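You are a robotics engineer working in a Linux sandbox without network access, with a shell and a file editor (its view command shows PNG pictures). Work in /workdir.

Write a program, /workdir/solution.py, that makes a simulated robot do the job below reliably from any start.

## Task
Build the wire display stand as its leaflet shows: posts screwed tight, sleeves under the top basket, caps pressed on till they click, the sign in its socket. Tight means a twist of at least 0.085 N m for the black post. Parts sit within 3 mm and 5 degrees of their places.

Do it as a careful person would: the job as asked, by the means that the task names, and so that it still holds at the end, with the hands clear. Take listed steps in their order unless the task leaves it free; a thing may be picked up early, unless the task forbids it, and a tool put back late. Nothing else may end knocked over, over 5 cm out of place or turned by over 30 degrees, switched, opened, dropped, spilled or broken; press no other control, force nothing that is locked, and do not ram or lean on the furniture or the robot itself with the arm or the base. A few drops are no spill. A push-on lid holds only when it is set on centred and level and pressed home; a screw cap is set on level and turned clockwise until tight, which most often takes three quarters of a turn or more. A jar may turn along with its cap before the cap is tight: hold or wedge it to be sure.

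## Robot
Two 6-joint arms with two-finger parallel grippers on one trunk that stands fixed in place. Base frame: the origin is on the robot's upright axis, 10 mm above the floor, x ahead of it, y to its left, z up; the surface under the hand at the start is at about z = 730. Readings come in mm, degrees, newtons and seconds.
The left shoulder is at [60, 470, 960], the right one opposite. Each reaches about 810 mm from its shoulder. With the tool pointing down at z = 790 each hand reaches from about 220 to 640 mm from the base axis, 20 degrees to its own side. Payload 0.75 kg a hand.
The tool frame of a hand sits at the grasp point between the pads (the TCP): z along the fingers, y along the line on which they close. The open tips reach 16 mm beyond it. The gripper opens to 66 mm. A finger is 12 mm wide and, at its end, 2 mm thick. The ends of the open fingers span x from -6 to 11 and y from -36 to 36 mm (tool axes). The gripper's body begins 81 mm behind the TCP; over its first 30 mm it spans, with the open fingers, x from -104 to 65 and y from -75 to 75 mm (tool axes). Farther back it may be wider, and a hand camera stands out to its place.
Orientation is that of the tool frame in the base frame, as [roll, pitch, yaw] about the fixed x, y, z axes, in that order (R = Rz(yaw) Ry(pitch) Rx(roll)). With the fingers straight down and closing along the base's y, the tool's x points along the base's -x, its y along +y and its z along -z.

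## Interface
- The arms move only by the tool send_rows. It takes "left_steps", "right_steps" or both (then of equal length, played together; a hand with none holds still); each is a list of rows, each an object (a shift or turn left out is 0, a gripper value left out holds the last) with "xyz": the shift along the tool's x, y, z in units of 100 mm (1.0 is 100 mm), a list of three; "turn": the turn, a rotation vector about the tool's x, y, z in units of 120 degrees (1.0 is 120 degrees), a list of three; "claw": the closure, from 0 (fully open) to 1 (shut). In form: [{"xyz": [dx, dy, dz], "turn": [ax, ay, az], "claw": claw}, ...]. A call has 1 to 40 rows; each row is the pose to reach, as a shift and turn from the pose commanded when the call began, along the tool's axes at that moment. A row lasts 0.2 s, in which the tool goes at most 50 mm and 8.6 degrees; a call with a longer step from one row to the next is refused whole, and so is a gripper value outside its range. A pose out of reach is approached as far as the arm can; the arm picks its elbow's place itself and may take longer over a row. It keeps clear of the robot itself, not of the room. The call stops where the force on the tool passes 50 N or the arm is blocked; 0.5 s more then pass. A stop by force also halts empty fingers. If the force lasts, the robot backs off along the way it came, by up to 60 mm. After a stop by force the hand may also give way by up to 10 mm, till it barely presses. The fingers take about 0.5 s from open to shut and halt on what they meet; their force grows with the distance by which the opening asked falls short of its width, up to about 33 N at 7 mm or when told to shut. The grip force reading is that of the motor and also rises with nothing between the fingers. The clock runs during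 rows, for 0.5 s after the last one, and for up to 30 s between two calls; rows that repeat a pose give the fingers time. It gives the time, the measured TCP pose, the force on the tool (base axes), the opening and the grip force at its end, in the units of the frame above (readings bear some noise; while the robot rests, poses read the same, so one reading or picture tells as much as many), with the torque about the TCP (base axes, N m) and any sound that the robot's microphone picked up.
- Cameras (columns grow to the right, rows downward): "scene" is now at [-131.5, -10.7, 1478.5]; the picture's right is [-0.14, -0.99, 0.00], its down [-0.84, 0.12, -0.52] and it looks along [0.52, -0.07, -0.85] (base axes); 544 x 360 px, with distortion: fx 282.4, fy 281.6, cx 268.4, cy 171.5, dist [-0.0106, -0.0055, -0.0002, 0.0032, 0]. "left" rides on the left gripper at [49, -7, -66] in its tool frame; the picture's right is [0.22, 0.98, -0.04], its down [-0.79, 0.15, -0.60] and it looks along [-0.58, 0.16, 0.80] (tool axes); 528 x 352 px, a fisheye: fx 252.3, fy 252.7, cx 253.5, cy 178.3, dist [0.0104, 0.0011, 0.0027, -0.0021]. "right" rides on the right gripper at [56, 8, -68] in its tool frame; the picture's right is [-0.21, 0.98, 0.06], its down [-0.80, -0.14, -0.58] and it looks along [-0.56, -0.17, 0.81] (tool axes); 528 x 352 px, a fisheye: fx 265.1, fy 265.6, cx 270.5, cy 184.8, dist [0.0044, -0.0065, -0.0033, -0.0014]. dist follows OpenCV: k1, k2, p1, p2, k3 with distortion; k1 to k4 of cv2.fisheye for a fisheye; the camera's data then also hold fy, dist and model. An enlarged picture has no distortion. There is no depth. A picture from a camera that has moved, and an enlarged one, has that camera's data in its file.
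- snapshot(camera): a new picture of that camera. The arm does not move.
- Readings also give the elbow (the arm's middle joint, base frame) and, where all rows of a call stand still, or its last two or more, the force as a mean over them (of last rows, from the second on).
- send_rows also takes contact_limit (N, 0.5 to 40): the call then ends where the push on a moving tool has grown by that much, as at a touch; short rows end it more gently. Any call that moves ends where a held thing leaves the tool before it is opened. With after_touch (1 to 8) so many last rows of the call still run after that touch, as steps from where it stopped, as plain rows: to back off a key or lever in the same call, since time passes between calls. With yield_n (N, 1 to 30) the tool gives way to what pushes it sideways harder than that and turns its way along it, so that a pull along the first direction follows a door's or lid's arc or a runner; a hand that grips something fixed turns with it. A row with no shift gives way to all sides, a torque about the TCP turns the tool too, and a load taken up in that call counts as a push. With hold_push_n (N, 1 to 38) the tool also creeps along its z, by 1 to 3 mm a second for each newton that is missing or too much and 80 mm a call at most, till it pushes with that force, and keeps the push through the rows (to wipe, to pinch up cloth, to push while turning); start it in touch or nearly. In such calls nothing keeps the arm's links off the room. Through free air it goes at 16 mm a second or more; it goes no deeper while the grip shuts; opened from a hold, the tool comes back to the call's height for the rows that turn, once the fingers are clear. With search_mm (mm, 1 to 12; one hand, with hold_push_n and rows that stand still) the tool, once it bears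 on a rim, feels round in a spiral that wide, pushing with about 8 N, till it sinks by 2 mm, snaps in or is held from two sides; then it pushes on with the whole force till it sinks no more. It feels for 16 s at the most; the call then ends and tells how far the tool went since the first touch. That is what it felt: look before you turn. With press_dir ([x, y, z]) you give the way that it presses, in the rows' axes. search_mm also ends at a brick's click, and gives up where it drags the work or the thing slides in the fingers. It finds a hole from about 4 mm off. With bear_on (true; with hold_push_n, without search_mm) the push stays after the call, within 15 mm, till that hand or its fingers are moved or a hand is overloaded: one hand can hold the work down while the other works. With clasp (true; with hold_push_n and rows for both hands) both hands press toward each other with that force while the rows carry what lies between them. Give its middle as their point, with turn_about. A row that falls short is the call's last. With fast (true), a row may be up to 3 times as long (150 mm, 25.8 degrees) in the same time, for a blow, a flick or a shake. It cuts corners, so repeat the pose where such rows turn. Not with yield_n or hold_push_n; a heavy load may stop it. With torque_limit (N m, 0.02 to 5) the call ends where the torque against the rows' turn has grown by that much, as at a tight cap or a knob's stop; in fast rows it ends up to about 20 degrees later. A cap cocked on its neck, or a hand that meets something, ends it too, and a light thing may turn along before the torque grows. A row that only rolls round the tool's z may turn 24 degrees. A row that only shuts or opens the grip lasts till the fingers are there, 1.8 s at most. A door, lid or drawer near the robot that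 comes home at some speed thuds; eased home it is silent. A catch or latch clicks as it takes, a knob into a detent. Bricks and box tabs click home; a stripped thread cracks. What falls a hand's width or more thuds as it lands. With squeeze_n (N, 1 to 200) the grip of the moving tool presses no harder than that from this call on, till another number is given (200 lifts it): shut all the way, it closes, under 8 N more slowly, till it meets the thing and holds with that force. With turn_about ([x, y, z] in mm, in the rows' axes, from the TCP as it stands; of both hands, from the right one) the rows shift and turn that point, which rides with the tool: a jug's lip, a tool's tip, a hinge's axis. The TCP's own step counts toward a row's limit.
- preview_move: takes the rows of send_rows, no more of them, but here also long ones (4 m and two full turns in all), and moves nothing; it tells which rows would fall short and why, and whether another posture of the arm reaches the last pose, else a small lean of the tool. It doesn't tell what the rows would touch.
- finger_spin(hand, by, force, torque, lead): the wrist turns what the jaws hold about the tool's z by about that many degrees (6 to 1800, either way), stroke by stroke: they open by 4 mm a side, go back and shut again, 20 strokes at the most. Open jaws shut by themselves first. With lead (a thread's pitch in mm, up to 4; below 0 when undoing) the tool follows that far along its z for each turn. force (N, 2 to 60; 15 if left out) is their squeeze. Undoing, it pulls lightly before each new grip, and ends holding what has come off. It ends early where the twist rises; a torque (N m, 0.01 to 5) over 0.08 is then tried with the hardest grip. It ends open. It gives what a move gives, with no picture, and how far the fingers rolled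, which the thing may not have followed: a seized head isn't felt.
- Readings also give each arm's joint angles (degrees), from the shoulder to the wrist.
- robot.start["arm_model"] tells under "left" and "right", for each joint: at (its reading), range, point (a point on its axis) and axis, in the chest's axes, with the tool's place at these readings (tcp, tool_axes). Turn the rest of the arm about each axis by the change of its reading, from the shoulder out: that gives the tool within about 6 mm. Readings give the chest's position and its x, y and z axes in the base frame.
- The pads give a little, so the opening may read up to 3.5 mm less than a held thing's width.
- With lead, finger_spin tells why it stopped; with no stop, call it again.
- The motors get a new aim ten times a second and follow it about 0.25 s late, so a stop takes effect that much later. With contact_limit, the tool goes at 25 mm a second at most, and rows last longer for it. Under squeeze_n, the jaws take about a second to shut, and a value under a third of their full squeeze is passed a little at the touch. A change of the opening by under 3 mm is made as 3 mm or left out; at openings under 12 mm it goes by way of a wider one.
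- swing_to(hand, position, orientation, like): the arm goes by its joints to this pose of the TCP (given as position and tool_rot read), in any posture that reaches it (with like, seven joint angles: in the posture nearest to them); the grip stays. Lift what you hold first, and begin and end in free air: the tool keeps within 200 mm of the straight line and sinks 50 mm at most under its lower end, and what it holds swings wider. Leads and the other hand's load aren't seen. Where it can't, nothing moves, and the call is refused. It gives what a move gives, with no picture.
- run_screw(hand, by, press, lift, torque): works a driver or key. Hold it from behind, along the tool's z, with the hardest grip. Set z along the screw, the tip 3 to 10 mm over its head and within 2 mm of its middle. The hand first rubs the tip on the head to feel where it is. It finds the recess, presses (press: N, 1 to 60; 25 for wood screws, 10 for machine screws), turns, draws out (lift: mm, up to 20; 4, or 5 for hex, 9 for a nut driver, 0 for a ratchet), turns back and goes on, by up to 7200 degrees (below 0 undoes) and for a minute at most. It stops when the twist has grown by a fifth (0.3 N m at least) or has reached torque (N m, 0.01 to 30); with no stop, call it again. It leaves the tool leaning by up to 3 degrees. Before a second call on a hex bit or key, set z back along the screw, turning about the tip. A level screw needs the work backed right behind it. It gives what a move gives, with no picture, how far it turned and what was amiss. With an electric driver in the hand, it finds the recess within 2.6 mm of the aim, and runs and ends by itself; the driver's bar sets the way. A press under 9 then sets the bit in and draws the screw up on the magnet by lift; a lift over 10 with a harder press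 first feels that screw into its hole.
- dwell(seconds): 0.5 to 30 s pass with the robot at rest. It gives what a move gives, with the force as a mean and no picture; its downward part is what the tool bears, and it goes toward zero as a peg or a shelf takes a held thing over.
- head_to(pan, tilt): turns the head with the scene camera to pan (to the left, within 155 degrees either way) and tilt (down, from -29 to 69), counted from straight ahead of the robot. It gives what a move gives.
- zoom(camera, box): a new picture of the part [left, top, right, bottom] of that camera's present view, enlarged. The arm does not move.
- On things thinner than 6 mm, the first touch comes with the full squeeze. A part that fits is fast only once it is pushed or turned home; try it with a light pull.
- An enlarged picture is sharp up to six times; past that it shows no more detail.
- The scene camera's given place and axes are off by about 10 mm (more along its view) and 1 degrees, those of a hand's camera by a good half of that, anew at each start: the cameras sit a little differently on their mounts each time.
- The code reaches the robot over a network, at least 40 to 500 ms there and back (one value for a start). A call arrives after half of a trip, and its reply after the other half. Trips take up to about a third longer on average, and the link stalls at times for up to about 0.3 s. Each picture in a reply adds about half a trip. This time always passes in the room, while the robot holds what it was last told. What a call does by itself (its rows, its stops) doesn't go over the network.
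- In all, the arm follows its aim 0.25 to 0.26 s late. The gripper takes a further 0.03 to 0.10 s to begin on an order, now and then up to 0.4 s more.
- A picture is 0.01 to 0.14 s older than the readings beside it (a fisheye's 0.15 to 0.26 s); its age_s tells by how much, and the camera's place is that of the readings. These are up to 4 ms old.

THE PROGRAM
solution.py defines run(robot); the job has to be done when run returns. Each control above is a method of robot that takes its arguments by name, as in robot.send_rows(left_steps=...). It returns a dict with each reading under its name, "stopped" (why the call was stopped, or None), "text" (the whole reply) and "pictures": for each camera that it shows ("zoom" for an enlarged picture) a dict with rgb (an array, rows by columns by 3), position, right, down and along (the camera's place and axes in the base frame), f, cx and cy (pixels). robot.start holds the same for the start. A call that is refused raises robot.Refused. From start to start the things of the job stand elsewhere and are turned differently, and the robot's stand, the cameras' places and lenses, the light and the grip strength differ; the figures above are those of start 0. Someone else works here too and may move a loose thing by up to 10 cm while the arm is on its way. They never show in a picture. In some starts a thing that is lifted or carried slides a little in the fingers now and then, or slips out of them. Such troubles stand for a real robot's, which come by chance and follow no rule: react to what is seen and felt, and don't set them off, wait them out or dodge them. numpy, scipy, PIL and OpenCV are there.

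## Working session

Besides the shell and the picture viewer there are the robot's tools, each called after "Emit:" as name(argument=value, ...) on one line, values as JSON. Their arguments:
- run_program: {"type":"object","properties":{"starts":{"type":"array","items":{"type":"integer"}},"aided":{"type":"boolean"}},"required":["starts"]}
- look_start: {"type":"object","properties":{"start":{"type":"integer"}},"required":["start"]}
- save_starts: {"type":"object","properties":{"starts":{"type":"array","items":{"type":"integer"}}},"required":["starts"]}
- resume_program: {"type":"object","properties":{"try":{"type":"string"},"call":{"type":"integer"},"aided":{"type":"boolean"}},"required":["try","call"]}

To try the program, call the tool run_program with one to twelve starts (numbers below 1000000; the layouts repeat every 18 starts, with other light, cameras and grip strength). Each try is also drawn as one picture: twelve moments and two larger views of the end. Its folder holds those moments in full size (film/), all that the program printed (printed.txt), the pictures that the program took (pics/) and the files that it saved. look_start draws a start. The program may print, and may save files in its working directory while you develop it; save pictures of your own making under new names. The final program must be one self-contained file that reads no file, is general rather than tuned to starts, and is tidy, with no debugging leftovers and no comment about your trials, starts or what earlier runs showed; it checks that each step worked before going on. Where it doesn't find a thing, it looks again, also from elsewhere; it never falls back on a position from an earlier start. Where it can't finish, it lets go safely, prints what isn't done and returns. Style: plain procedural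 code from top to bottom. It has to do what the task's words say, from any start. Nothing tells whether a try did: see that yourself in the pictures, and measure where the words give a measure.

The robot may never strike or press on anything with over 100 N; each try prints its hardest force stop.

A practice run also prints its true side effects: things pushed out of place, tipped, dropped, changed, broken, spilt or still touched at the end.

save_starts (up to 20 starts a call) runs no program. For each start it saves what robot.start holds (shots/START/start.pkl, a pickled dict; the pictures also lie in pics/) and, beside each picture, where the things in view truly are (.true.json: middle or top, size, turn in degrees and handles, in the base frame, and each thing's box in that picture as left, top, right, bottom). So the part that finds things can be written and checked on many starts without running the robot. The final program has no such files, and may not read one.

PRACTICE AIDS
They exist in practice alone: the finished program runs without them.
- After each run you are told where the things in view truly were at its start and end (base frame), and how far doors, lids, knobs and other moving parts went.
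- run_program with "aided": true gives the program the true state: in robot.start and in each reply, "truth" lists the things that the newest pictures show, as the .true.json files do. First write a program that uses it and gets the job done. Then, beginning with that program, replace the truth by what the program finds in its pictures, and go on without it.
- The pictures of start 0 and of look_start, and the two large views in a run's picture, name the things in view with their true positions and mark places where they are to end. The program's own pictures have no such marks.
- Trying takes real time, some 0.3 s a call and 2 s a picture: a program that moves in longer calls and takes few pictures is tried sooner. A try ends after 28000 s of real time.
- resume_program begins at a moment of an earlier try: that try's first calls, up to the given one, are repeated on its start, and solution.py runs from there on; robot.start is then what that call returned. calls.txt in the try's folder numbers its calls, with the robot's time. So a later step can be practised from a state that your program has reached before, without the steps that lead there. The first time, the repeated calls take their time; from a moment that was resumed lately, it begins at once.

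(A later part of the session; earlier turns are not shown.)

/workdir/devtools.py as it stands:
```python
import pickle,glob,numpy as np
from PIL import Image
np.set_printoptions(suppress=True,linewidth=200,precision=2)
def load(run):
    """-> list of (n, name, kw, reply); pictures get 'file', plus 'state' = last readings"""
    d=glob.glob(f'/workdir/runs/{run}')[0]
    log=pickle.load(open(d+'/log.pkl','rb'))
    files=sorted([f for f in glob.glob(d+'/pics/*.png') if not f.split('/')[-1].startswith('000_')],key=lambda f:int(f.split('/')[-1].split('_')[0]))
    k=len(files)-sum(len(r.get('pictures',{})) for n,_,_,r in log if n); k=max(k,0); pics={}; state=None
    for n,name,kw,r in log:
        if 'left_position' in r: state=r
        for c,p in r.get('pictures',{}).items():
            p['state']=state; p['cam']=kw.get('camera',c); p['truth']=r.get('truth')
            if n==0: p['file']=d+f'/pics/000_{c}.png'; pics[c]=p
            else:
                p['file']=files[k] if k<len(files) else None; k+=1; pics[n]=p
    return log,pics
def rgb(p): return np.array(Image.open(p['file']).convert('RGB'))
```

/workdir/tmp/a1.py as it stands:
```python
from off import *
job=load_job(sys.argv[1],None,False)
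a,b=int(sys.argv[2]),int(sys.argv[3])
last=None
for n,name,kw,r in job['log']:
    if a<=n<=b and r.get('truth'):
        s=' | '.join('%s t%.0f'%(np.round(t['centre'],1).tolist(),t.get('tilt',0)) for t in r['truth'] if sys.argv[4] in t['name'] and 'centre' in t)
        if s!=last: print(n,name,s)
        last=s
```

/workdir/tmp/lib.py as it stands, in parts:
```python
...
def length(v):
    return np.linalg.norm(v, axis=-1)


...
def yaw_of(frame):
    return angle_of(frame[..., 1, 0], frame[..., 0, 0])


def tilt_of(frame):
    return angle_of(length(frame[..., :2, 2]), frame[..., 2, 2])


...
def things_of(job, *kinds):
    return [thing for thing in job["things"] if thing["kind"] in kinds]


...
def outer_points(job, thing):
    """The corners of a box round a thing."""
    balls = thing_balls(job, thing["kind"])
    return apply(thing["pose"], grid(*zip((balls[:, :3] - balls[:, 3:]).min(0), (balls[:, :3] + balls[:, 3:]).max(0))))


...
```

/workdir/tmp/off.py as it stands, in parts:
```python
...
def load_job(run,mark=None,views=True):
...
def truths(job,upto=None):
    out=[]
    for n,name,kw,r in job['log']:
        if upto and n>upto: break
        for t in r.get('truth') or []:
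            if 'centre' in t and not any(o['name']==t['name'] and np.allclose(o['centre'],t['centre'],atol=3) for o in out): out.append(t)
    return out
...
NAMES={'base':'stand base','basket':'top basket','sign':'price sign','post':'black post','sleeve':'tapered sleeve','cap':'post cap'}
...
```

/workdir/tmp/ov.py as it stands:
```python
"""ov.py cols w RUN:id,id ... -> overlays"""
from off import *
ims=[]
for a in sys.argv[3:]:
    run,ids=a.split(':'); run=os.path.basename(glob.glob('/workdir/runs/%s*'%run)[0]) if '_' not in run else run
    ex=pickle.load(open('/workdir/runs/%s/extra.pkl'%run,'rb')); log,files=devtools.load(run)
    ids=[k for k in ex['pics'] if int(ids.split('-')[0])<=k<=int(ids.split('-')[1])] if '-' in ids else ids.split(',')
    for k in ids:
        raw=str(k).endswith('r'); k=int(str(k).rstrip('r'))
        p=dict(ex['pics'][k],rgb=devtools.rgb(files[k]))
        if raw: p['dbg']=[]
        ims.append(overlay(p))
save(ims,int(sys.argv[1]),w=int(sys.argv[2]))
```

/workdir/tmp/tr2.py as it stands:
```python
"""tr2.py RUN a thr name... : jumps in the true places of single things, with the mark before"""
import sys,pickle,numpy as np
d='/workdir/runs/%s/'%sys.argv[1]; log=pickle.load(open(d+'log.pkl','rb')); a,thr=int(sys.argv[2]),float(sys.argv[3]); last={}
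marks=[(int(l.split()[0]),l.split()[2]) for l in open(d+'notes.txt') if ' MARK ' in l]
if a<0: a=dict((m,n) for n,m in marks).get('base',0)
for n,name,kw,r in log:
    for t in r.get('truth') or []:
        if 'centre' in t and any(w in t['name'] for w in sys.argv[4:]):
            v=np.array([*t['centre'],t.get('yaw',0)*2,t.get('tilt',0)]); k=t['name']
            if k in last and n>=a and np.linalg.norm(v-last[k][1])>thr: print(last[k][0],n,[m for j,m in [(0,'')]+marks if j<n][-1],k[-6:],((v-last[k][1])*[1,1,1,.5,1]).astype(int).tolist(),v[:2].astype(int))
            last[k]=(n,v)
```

```bash
cd /workdir && for s in 127 155 159 160; do echo == $s; grep -v 'fit [0-9]* bas' runs/047_start$s/notes.txt | grep -v found | grep -B3 'TROUBLE' | grep -v '^--' | cut -c1-150 | head -14; done; echo; grep -v '  fit' runs/047_start158/notes.txt | sed -n '/MARK park/,$p' | cut -c1-170 | head -16
```

```text
== 127
325 lay out cap 2 8.02 4.75
334   fit 334 cap 0.05 16 [ 0.22 -0.   -0.  ] [ 1.28 -2.15  0.59]
337   fit 337 cap 0.23 39 [ 3.44  7.61 -0.11] [12.24 -7.34 10.69]
337 TROUBLE lay_out_parts > relay > take > take_hold > close_in <run_path>.Trouble: the cap is not where it was
== 155
1053 second look cap True [ 0.86  1.71 16.87]
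1058   fit 1058 cap 0.88 53 [-0.07 -0.02  0.  ] [-0.16  0.17 -0.27]
1058 second look cap True [ 0.85  1.75 16.77]
1058 TROUBLE fit_part <run_path>.Trouble: the cap has not come onto its seat
== 159
1272 fetch cap 1 left 3.16 35.96
1276   fit 1276 cap 0.00 0 [ 0.  0. -0.] [ 0. -0. -0.]
1279   fit 1279 cap 0.00 0 [ 0. -0. -0.] [ 0. -0. -0.]
1279 TROUBLE fit_part > fetch > take > take_hold > close_in <run_path>.Trouble: the cap is not where it was
== 160
818 fetch sleeve 0 right 0.84 0.09
825   fit 825 sleeve 0.47 103 [ 0.3  -1.37 -0.03] [ 1.01  0.13 -0.43]
828   fit 828 sleeve 0.10 26 [ 0.44  0.14 -0.02] [-0.03  0.31 -0.14]
828 TROUBLE fit_part > fetch > take > take_hold > close_in <run_path>.Trouble: the sleeve is not where it was
1389 pressed [0.36 0.28 0.08]
1389 MARK cap2
1395   fit 1395 sign 0.00 47 [ 0.14  3.02 -0.73] [43.42 -3.62 -0.5 ]
1395 TROUBLE fit_part > fetch <run_path>.Trouble: the sign is not where it was
1401 shelf base 0.85 [ 0.22 -0.26  0.07  0.03 -0.05 -0.03]
1411 identify sign [0.02] [ 527.56 -314.06  750.83] 0.93
1466 fixture moved (array([37.6 , 60.28]), 70) [ 4.06 -7.03  0.    0.    0.    3.22]
1587 TROUBLE recover > search_table <run_path>.Trouble: the sign is nowhere to be seen
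1715 fixture moved (array([ 70.5, 208.5]), 120) [  30.43    0.08    0.     -0.     -0.   -169.99]
1767 fixture moved (array([28.5, 31.5]), 70) [-88.5 -18.    0.    0.    0.  180. ]

187 MARK park
204 close in sign [-0.16  0.22  0.35]
205 grip right sign 2.90 [-0.38  0.   -0.19]
208 board [-41.77  -4.39  -0.  ] [-42.2   -4.55   0.  ]
208 move cap [ 677.01 -108.6   746.17]
208 TROUBLE uncover_parts > move_parts > relay <run_path>.Trouble: no hand can move the cap as it has to
217 shelf base 0.77 [-0.82  0.35  0.27  0.07 -0.02 -0.02]
222 shelf basket 0.73 [ 0.85  0.03 -1.65  0.08 -0.15  0.13]
232 identify sign [0.87] [ 538.66 -136.1   746.27] 5.14
232 move cap [ 677.01 -108.6   746.17]
232 TROUBLE uncover_parts > move_parts > relay <run_path>.Trouble: no hand can move the cap as it has to
239 shelf base 0.79 [0.51 1.09 0.22 0.09 0.11 0.08]
244 shelf basket 0.74 [-0.14 -0.42 -0.62  0.11  0.12 -0.07]
254 identify sign [0.89] [ 538.33 -137.36  747.53] 4.58
254 move cap [ 677.01 -108.6   746.17]
254 TROUBLE uncover_parts > move_parts > relay <run_path>.Trouble: no hand can move the cap as it has to
```

```bash
cd /workdir/tmp && for s in 160 156 140 159; do echo $s; python tr2.py 047_start$s 0 4 board sign | head -12; done; python a1.py 047_start155 1030 1075 cap | cut -c1-150 | head; grep -v '  fit' ../runs/047_start160/notes.txt | awk '$1>=815 && $1<=900' | cut -c1-150 | head -14; python ov.py 4 400 047_start140:1184,1187 047_start156:890,893,1041,1042 047_start159:1276 047_start160:828,1395 047_start155:1040-1058
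```

```text
160
867 868 post2 e sign [2, -4, 0, -5, -5] [ 532 -293]
867 868 post2  board [4, -2, 0, -3, 0] [ 458 -290]
868 869 post2 e sign [-2, -38, -2, 0, 37] [ 530 -331]
156
140
159
1583 1584 cap2 e sign [1, 2, 63, 0, 0] [ 552 -129]
1586 1587 has-sign0 e sign [-41, 161, 157, 8, 22] [511  32]
1587 1588 has-sign0 e sign [-37, 5, -26, -34, -26] [474  37]
1594 1595 has-sign0 e sign [1, 3, -8, 0, 1] [475  40]
1598 1599 has-sign0 e sign [1, 2, -4, 0, -1] [476  42]
1602 1603 has-sign0 e sign [-1, -1, -7, 0, 0] [475  41]
1603 1604 has-sign0 e sign [0, 0, 7, 0, 0] [475  41]
1604 1605 has-sign0 e sign [0, 1, -5, 0, 0] [475  42]
1607 1608 has-sign0 e sign [-1, -2, -6, 0, 0] [474  41]
1608 1609 has-sign0 e sign [0, 0, 10, 0, 0] [474  41]
1609 1610 has-sign0 e sign [1, 1, -8, 0, 0] [475  42]
1610 1611 has-sign0 e sign [0, -1, -9, 0, 1] [475  41]
1030 send_rows [439.0, -318.0, 745.0] t0 | [446.0, -94.0, 944.0] t0 | [390.0, -331.0, 745.0] t0
1031 send_rows [439.0, -318.0, 745.0] t0 | [445.0, -96.0, 943.0] t1 | [390.0, -331.0, 745.0] t0
1032 send_rows [439.0, -318.0, 745.0] t0 | [444.0, -96.0, 942.0] t1 | [390.0, -331.0, 745.0] t0
1033 send_rows [439.0, -318.0, 745.0] t0 | [444.0, -95.0, 943.0] t1 | [390.0, -331.0, 745.0] t0
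1034 send_rows [439.0, -318.0, 745.0] t0 | [445.0, -96.0, 943.0] t1 | [390.0, -331.0, 745.0] t0
1035 send_rows [439.0, -318.0, 745.0] t0 | [447.0, -95.0, 937.0] t2 | [390.0, -331.0, 745.0] t0
1039 send_rows [439.0, -318.0, 745.0] t0 | [447.0, -95.0, 932.0] t17 | [390.0, -331.0, 745.0] t0
1049 zoom [439.0, -318.0, 745.0] t0 | [447.0, -95.0, 932.0] t17 | [390.0, -331.0, 745.0] t0 | [323.0, 29.0, 745.0] t0
1074 zoom [439.0, -318.0, 745.0] t0 | [447.0, -95.0, 932.0] t17 | [390.0, -331.0, 745.0] t0
818 screwed [0.16 0.49 0.13]
818 MARK post2
818 fetch sleeve 0 right 0.84 0.09
828 TROUBLE fit_part > fetch > take > take_hold > close_in <run_path>.Trouble: the sleeve is not where it was
838 shelf base 0.80 [ 0.13  0.26 -0.41 -0.09 -0.13  0.02]
843 shelf basket 0.72 [ 1.54 -1.12  0.52 -0.15  0.15  0.09]
856 identify sleeve [0.96 0.46 0.28 0.24 0.29 0.29 0.3  0.25 0.24 0.21 0.22 0.23 0.29 0.21] [ 546.91 -246.51  749.21] 0.35
856 fetch sleeve 0 right 0.84 11.99
867 close in sleeve [ 0.29 -0.47  0.1 ]
868 grip right sleeve 18.90 [-0.24  0.   -0.05]
869 MARK has-sleeve0
889 probe sleeve 0 [-0.39  0.35  2.2 ] [-0.02 -0.1  -4.4 ] [-0.2  0.2  2. ]
892 seen [ 0.   -0.21 -4.24] [-0.31  0.57 -0.12]
893 down [ 0.03  0.02 32.04] [3.9 4.2 2.2]
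```

View /workdir/tmp/s.png

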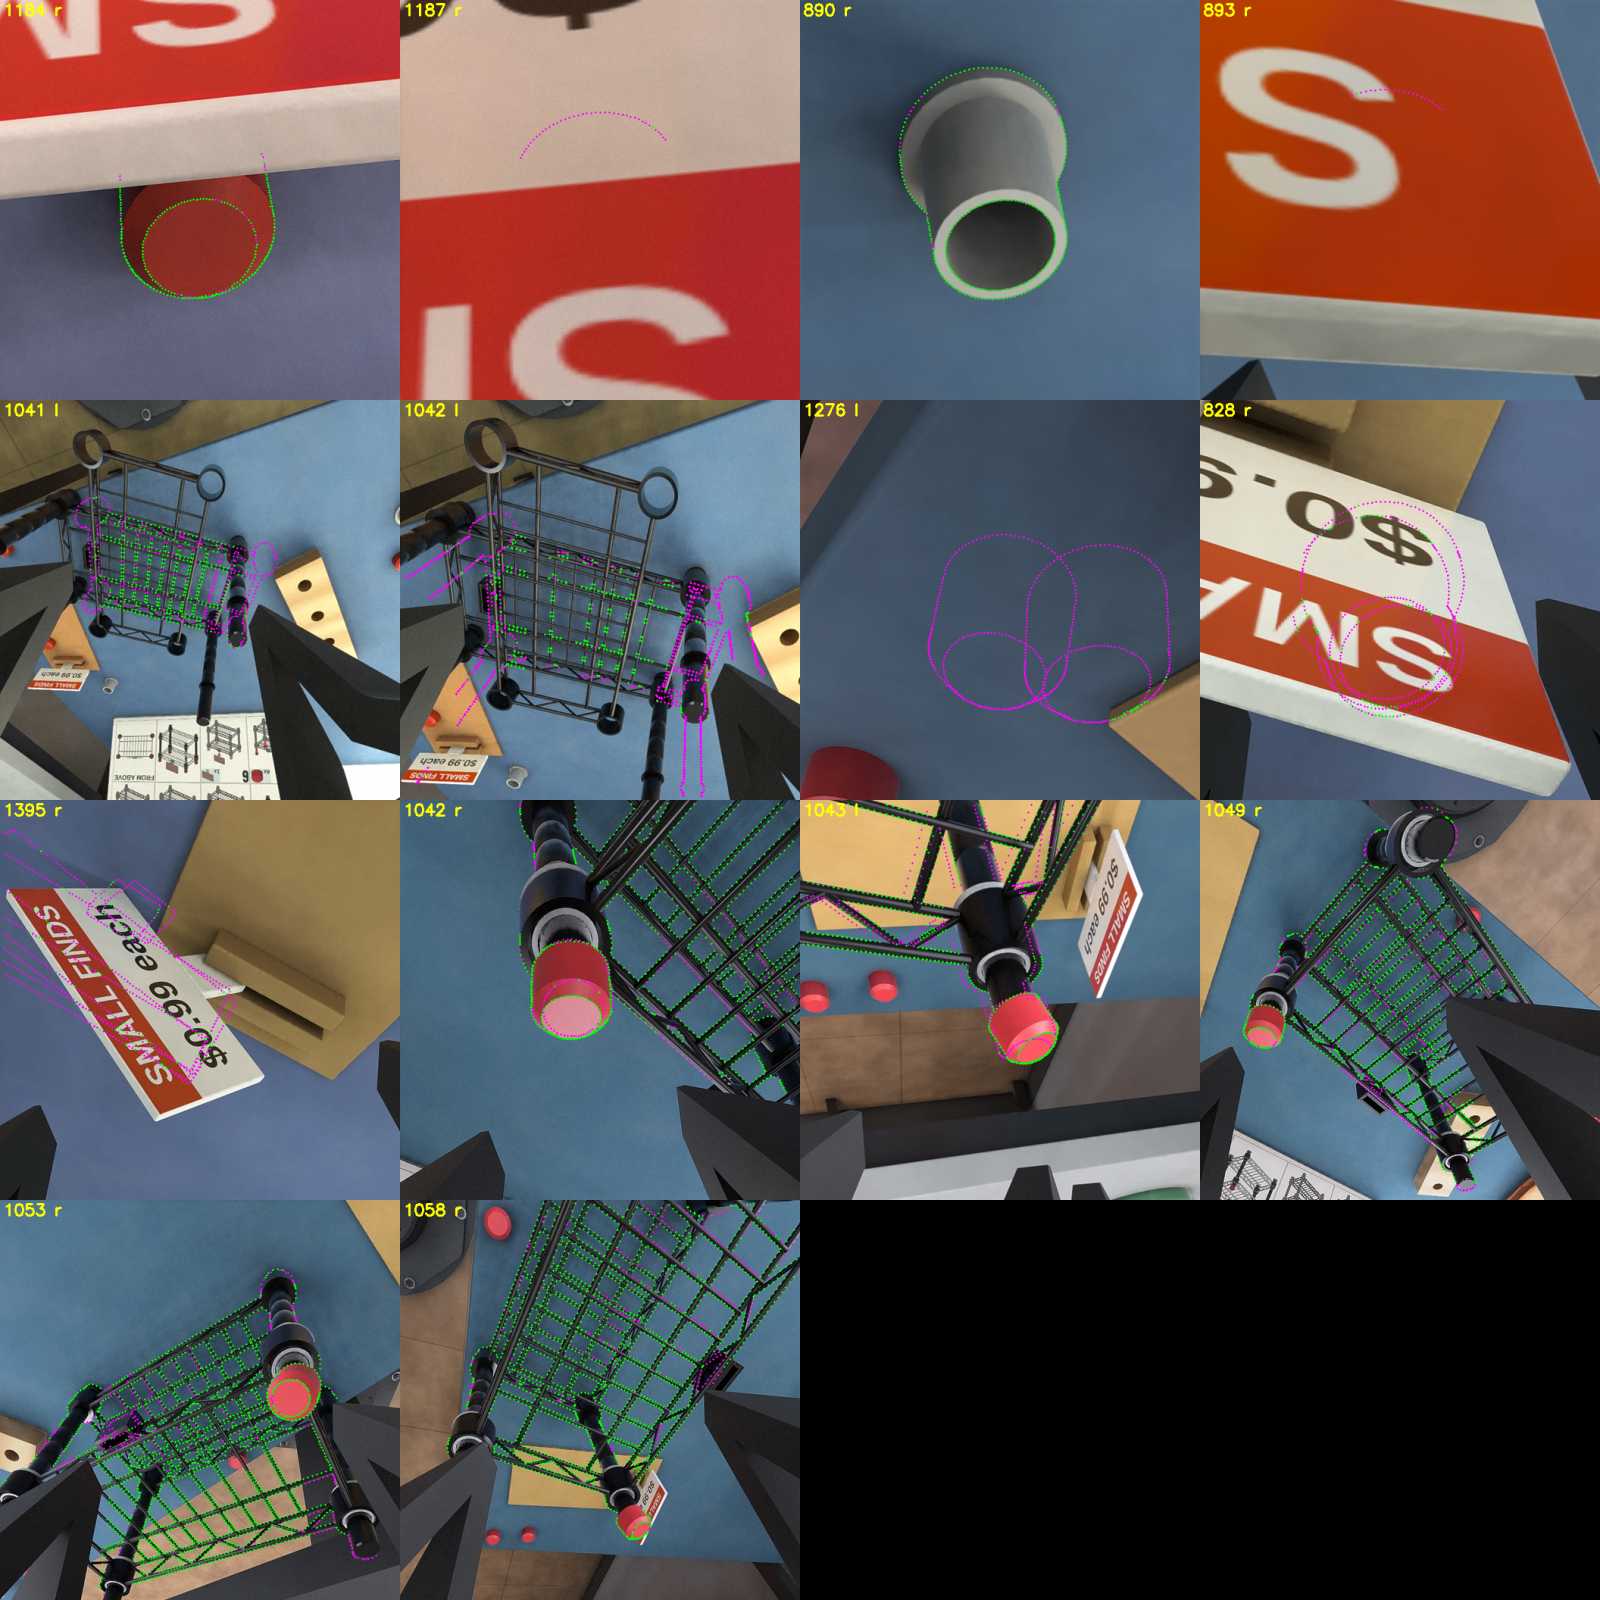

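```bash
cd /workdir && awk '$1>=1020 && $1<=1043' runs/047_start155/notes.txt | cut -c1-130; python - <<'E'
import glob,re,numpy as np
rows={}
for f in glob.glob('runs/04[3-7]_*/notes.txt'):
    kind=None
    for l in open(f):
        w=l.split()
        if len(w)>2 and w[1]=='probe': kind=w[2]; k=int(w[3])
        if len(w)>2 and w[1]=='seen':
            v=[float(x) for x in re.findall(r'-?\d+\.\d*',l)]; last=np.hypot(v[0],v[1]),v[2],k
        if len(w)>2 and w[1]=='placed':
            v=[float(x) for x in re.findall(r'-?\d+\.\d*',l)]; rows.setdefault(kind,[]).append((*last,*v))
for k,v in rows.items():
    v=np.array(v); print(k,len(v),'lat',np.percentile(v[:,0],[50,90,97,100]).round(1),'tries',np.bincount(v[:,2].astype(int)),'lean',np.sort(v[:,5])[-5:])
    if k=='cap': print(v[np.argsort(-v[:,0])[:6]].round(1))
E
sed -n '/^def find_kind/,/^def map_fix/p' src/survey.py | head -70; sed -n '/^def survey/,$p' src/survey.py
```

```text
1023   fit 1022 cap 0.99 97 [-0.02 -0.13 -0.05] [ 0.14  0.05 -0.02]
1023   fit 1022 base 0.79 791 [0.21 0.1  0.06] [ 0.33  0.19 -1.22]
1023   fit 1023 cap 1.00 38 [-0.12  0.1   0.17] [ 2.43 -0.52  1.37]
1023   fit 1023 base 0.71 309 [-0.04 -0.09  0.  ] [0.06 1.36 0.12]
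1027   fit 1026 cap 0.98 109 [-0.02  0.02 -0.02] [-0.04  0.03 -0.02]
1027   fit 1026 base 0.78 847 [-0.01 -0.03  0.04] [ 0.05  0.01 -0.3 ]
1027   fit 1027 cap 0.98 43 [-0.22 -0.06  0.15] [ 2.16 -0.46  1.28]
1027   fit 1027 base 0.71 312 [-0.07 -0.11  0.07] [-0.54  1.41  1.1 ]
1035 probe cap 0 [0.76 0.33 3.97] [-0.46  1.6  -2.51] [-5.2 -5.   3.9]
1038   fit 1037 cap 0.95 92 [-0.3   0.62 -0.01] [-0.25 -0.05  0.16]
1038   fit 1037 base 0.79 827 [0.04 0.   0.02] [-0.03  0.4   0.06]
1038   fit 1038 cap 0.90 38 [-0.26  0.06  0.13] [ 1.89 -0.57  1.1 ]
1038   fit 1038 base 0.79 308 [-0.03 -0.08  0.07] [-0.66  1.52  1.33]
1038 seen [-0.51  1.46 -2.52] [-0.38  0.35  0.14]
1043   fit 1042 cap 0.98 165 [ 1.29 15.91 -1.42] [-2.45  0.38 -3.39]
1043   fit 1042 base 0.84 691 [0.03 0.07 0.04] [-0.27 -0.06  0.18]
1043   fit 1043 cap 0.97 119 [ 1.13 16.38  0.91] [-0.44  1.35 -1.73]
1043   fit 1043 base 0.79 308 [-0.12 -0.13  0.01] [-0.4   1.06  1.31]
1043 placed cap [ 0.67  2.17 16.65]
1043 MARK on-cap0
post 227 lat [0.3 0.8 1.5 2. ] tries [162  35  23   1   6] lean [0.6  0.6  0.79 0.85 0.86]
sleeve 216 lat [0.5 0.7 0.9 1. ] tries [177  28  10   0   0   1] lean [0.49 0.51 0.74 2.82 3.12]
basket 52 lat [0.9 1.5 1.7 1.9] tries [48  4] lean [0.26 0.29 0.41 0.48 0.5 ]
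cap 196 lat [0.5 0.9 1.2 1.6] tries [143  33  11   5   0   1   0   0   1   0   0   0   0   1   0   1] lean [ 0.7   0.75  0.82  0.94 16.65]
[[ 1.6 -6.   2.   1.   2.7  0.2]
 [ 1.5 -2.5  0.   0.7  2.2 16.6]
 [ 1.4 -5.6 15.   0.5 -0.2  0.3]
 [ 1.4 -3.6  1.   0.6  0.4  0.1]
 [ 1.4 -2.6  1.   0.5 -0.1  0.1]
 [ 1.3 -4.1 13.   1.8  2.4  0.1]]
sign 46 lat [0.7 1.2 1.8 2. ] tries [31  7  2  1  1  2  0  2] lean [2.88 3.04 3.6  4.77 5.17]
def find_kind(job, views, kind, known, ruled_out):
    """Likeness and pose of the things of one kind that the views show, the surest first."""
    if kind in ("sleeve", "cap"):
        frames = find_small_parts(job, views, kind)
    else:
        frames = {"sign": find_signs, "post": find_posts}[kind](job, views)
    if kind == "post" and job["begun"]:
        frames += find_lying_posts(job, views)
    checked = [likeness(job, views, {"kind": kind, "pose": frame, "state": "loose"}) for frame in known + frames]
    note(job, "found", kind, PEAKS, np.array([one[0] for one in checked]))  #dev
    PEAKS.clear()  #dev
    found = [(0.0, frame) for frame in ruled_out]
    for rank in sorted(range(len(checked)), key=lambda rank: 0.03 * max(rank - len(known), -2) - checked[rank][0]):
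        share, frame = checked[rank]
        if share > (0.15 if job["begun"] else 0.3) and all(length(frame[:2, 3] - other[:2, 3]) > 18 for _, other in found):
            found.append((share, frame))
    return found[len(ruled_out):]


def map_fixtures(job, views):
def survey(job):
    """Find all the parts, and the side of the basket on which its socket sits."""
    job["middle"] = job["base"]["pose"][1, 3]
    views, cameras = [locate_camera(job, pic) for pic in job["views"]], []
    map_table(job, views)
    places = places_to_see(job)
    for _ in range(3):
        views += look_over(job, places, cameras)
        map_table(job, views)
        read_views(job, views, {})
        if not in_state(job["things"], "lost") and any(fixture is job.get("board") for fixture in job["fixtures"]):
            break
    else:
        raise Trouble("not all the parts are to be seen")
    sides = job["basket"]["pose"] @ pose(rot_z(np.array([0.0, 180.0])))
    dark = blurred(plan_view(job, views, 20)[..., DARK], 4)
    darkness = on_plan(dark, apply(sides, (SOCKET + grid((-8, 0, 8), (2,), (0,))) * job["scale"])).mean(-1)
    note(job, "socket", darkness)  #dev
    job["basket"]["pose"] = sides[np.argmax(darkness)]
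    job.update(surveyed=True, begun=True, views=[])
```

```bash
cd /workdir/tmp && cat > s3.py <<'E'
from off import *
for run in sorted(os.path.basename(r) for r in glob.glob('/workdir/runs/04[67]_*')):
    job=load_job(run,'check',False); T=truths(job,job['n'])
    def err(kind):
        c=np.array([u['centre'][:2] for u in T if u['name']==NAMES[kind]])
        return [ (lambda d:d[np.argmin(length(d))])(outer_points(job,t).mean(0)[:2]-c) for t in things_of(job,kind)]
    small=np.array(err('cap')+err('sleeve')); m=np.median(small,0)
    s=things_of(job,'sign')[0]; ts=[u for u in T if u['name']=='price sign'][-1]
    print(run[-3:],'sign',np.round(err('sign')[0]-m).astype(int),'tilt %d/%d'%(tilt_of(s['pose']),ts['tilt']),'yaw %d'%((yaw_of(s['pose'])-ts['yaw']+90)%180-90),'small',np.round(length(small-m)).astype(int))
E
python s3.py
```

```text
127 sign [-1  0] tilt 0/2 yaw -2 small [1 2 1 1 0 1 0 0]
128 sign [-1 -1] tilt 0/2 yaw 0 small [1 2 2 2 0 1 1 0]
132 sign [-1 -3] tilt 0/2 yaw -2 small [2 1 1 0 1 0 3 5]
135 sign [-1  0] tilt 0/2 yaw 0 small [1 1 1 0 0 1 0 1]
137 sign [ 0 -1] tilt 0/2 yaw 1 small [2 0 1 1 2 1 1 1]
139 sign [-1  1] tilt 0/2 yaw 1 small [1 2 2 1 3 2 1 2]
140 sign [ 0 -1] tilt 0/2 yaw 3 small [2 2 1 3 1 4 2 1]
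142 sign [-1 -1] tilt 0/2 yaw 0 small [0 2 1 1 1 1 2 1]
143 sign [0 1] tilt 0/2 yaw 2 small [0 0 0 0 0 0 1 1]
144 sign [-1  0] tilt 0/2 yaw -1 small [1 1 0 1 2 2 1 0]
151 sign [-2  1] tilt 0/5 yaw 2 small [1 2 1 2 1 4 2 0]
152 sign [ 0 -1] tilt 0/2 yaw -1 small [1 1 1 1 2 1 0 0]
127 sign [-1  0] tilt 0/2 yaw -2 small [1 1 2 1 0 0 1 0]
137 sign [-2  1] tilt 0/2 yaw 1 small [0 2 1 2 1 1 2 1]
140 sign [ 1 -1] tilt 0/2 yaw 3 small [2 3 0 1 2 1 2 3]
151 sign [-3  0] tilt 0/5 yaw 2 small [1 1 2 1 1 4 1 1]
153 sign [ 0 -3] tilt 0/2 yaw 0 small [0 0 1 1 1 1 1 1]
154 sign [ 2 -4] tilt 0/2 yaw 0 small [0 1 0 0 1 0 0 0]
155 sign [ 1 -8] tilt 0/2 yaw 1 small [1 1 2 1 1 1 1 2]
156 sign [1 0] tilt 0/2 yaw -1 small [3 1 2 1 2 3 3 5]
157 sign [ 0 -3] tilt 0/2 yaw 1 small [1 1 1 1 4 1 0 1]
158 sign [-1  1] tilt 0/2 yaw -1 small [1 2 2 2 2 3 2 1]
159 sign [-1  0] tilt 0/2 yaw 1 small [1 1 0 1 1 1 1 1]
160 sign [  1 -23] tilt 0/2 yaw -3 small [1 0 1 2 2 1 3 1]
```

```bash
cd /workdir && ls && wc -l src/*.py && ls runs | tail -15
```

```text
both.sh
build.sh
devtools.py
exp
mk.py
old
pics
runs
sheet.py
shots
solution.py
src
src_045b
src_046
start0
tmp
tools_log.py
   221 src/calib.py
    55 src/devlog.py
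   190 src/kin.py
   204 src/motion.py
   318 src/plan.py
   113 src/shapes.py
   629 src/skills.py
   124 src/space.py
    69 src/start.py
   356 src/steps.py
   226 src/survey.py
   375 src/vis.py
    58 src/world.py
  2938 total
046_start144
046_start151
046_start152
047_start127
047_start137
047_start140
047_start151
047_start153
047_start154
047_start155
047_start156
047_start157
047_start158
047_start159
047_start160
```

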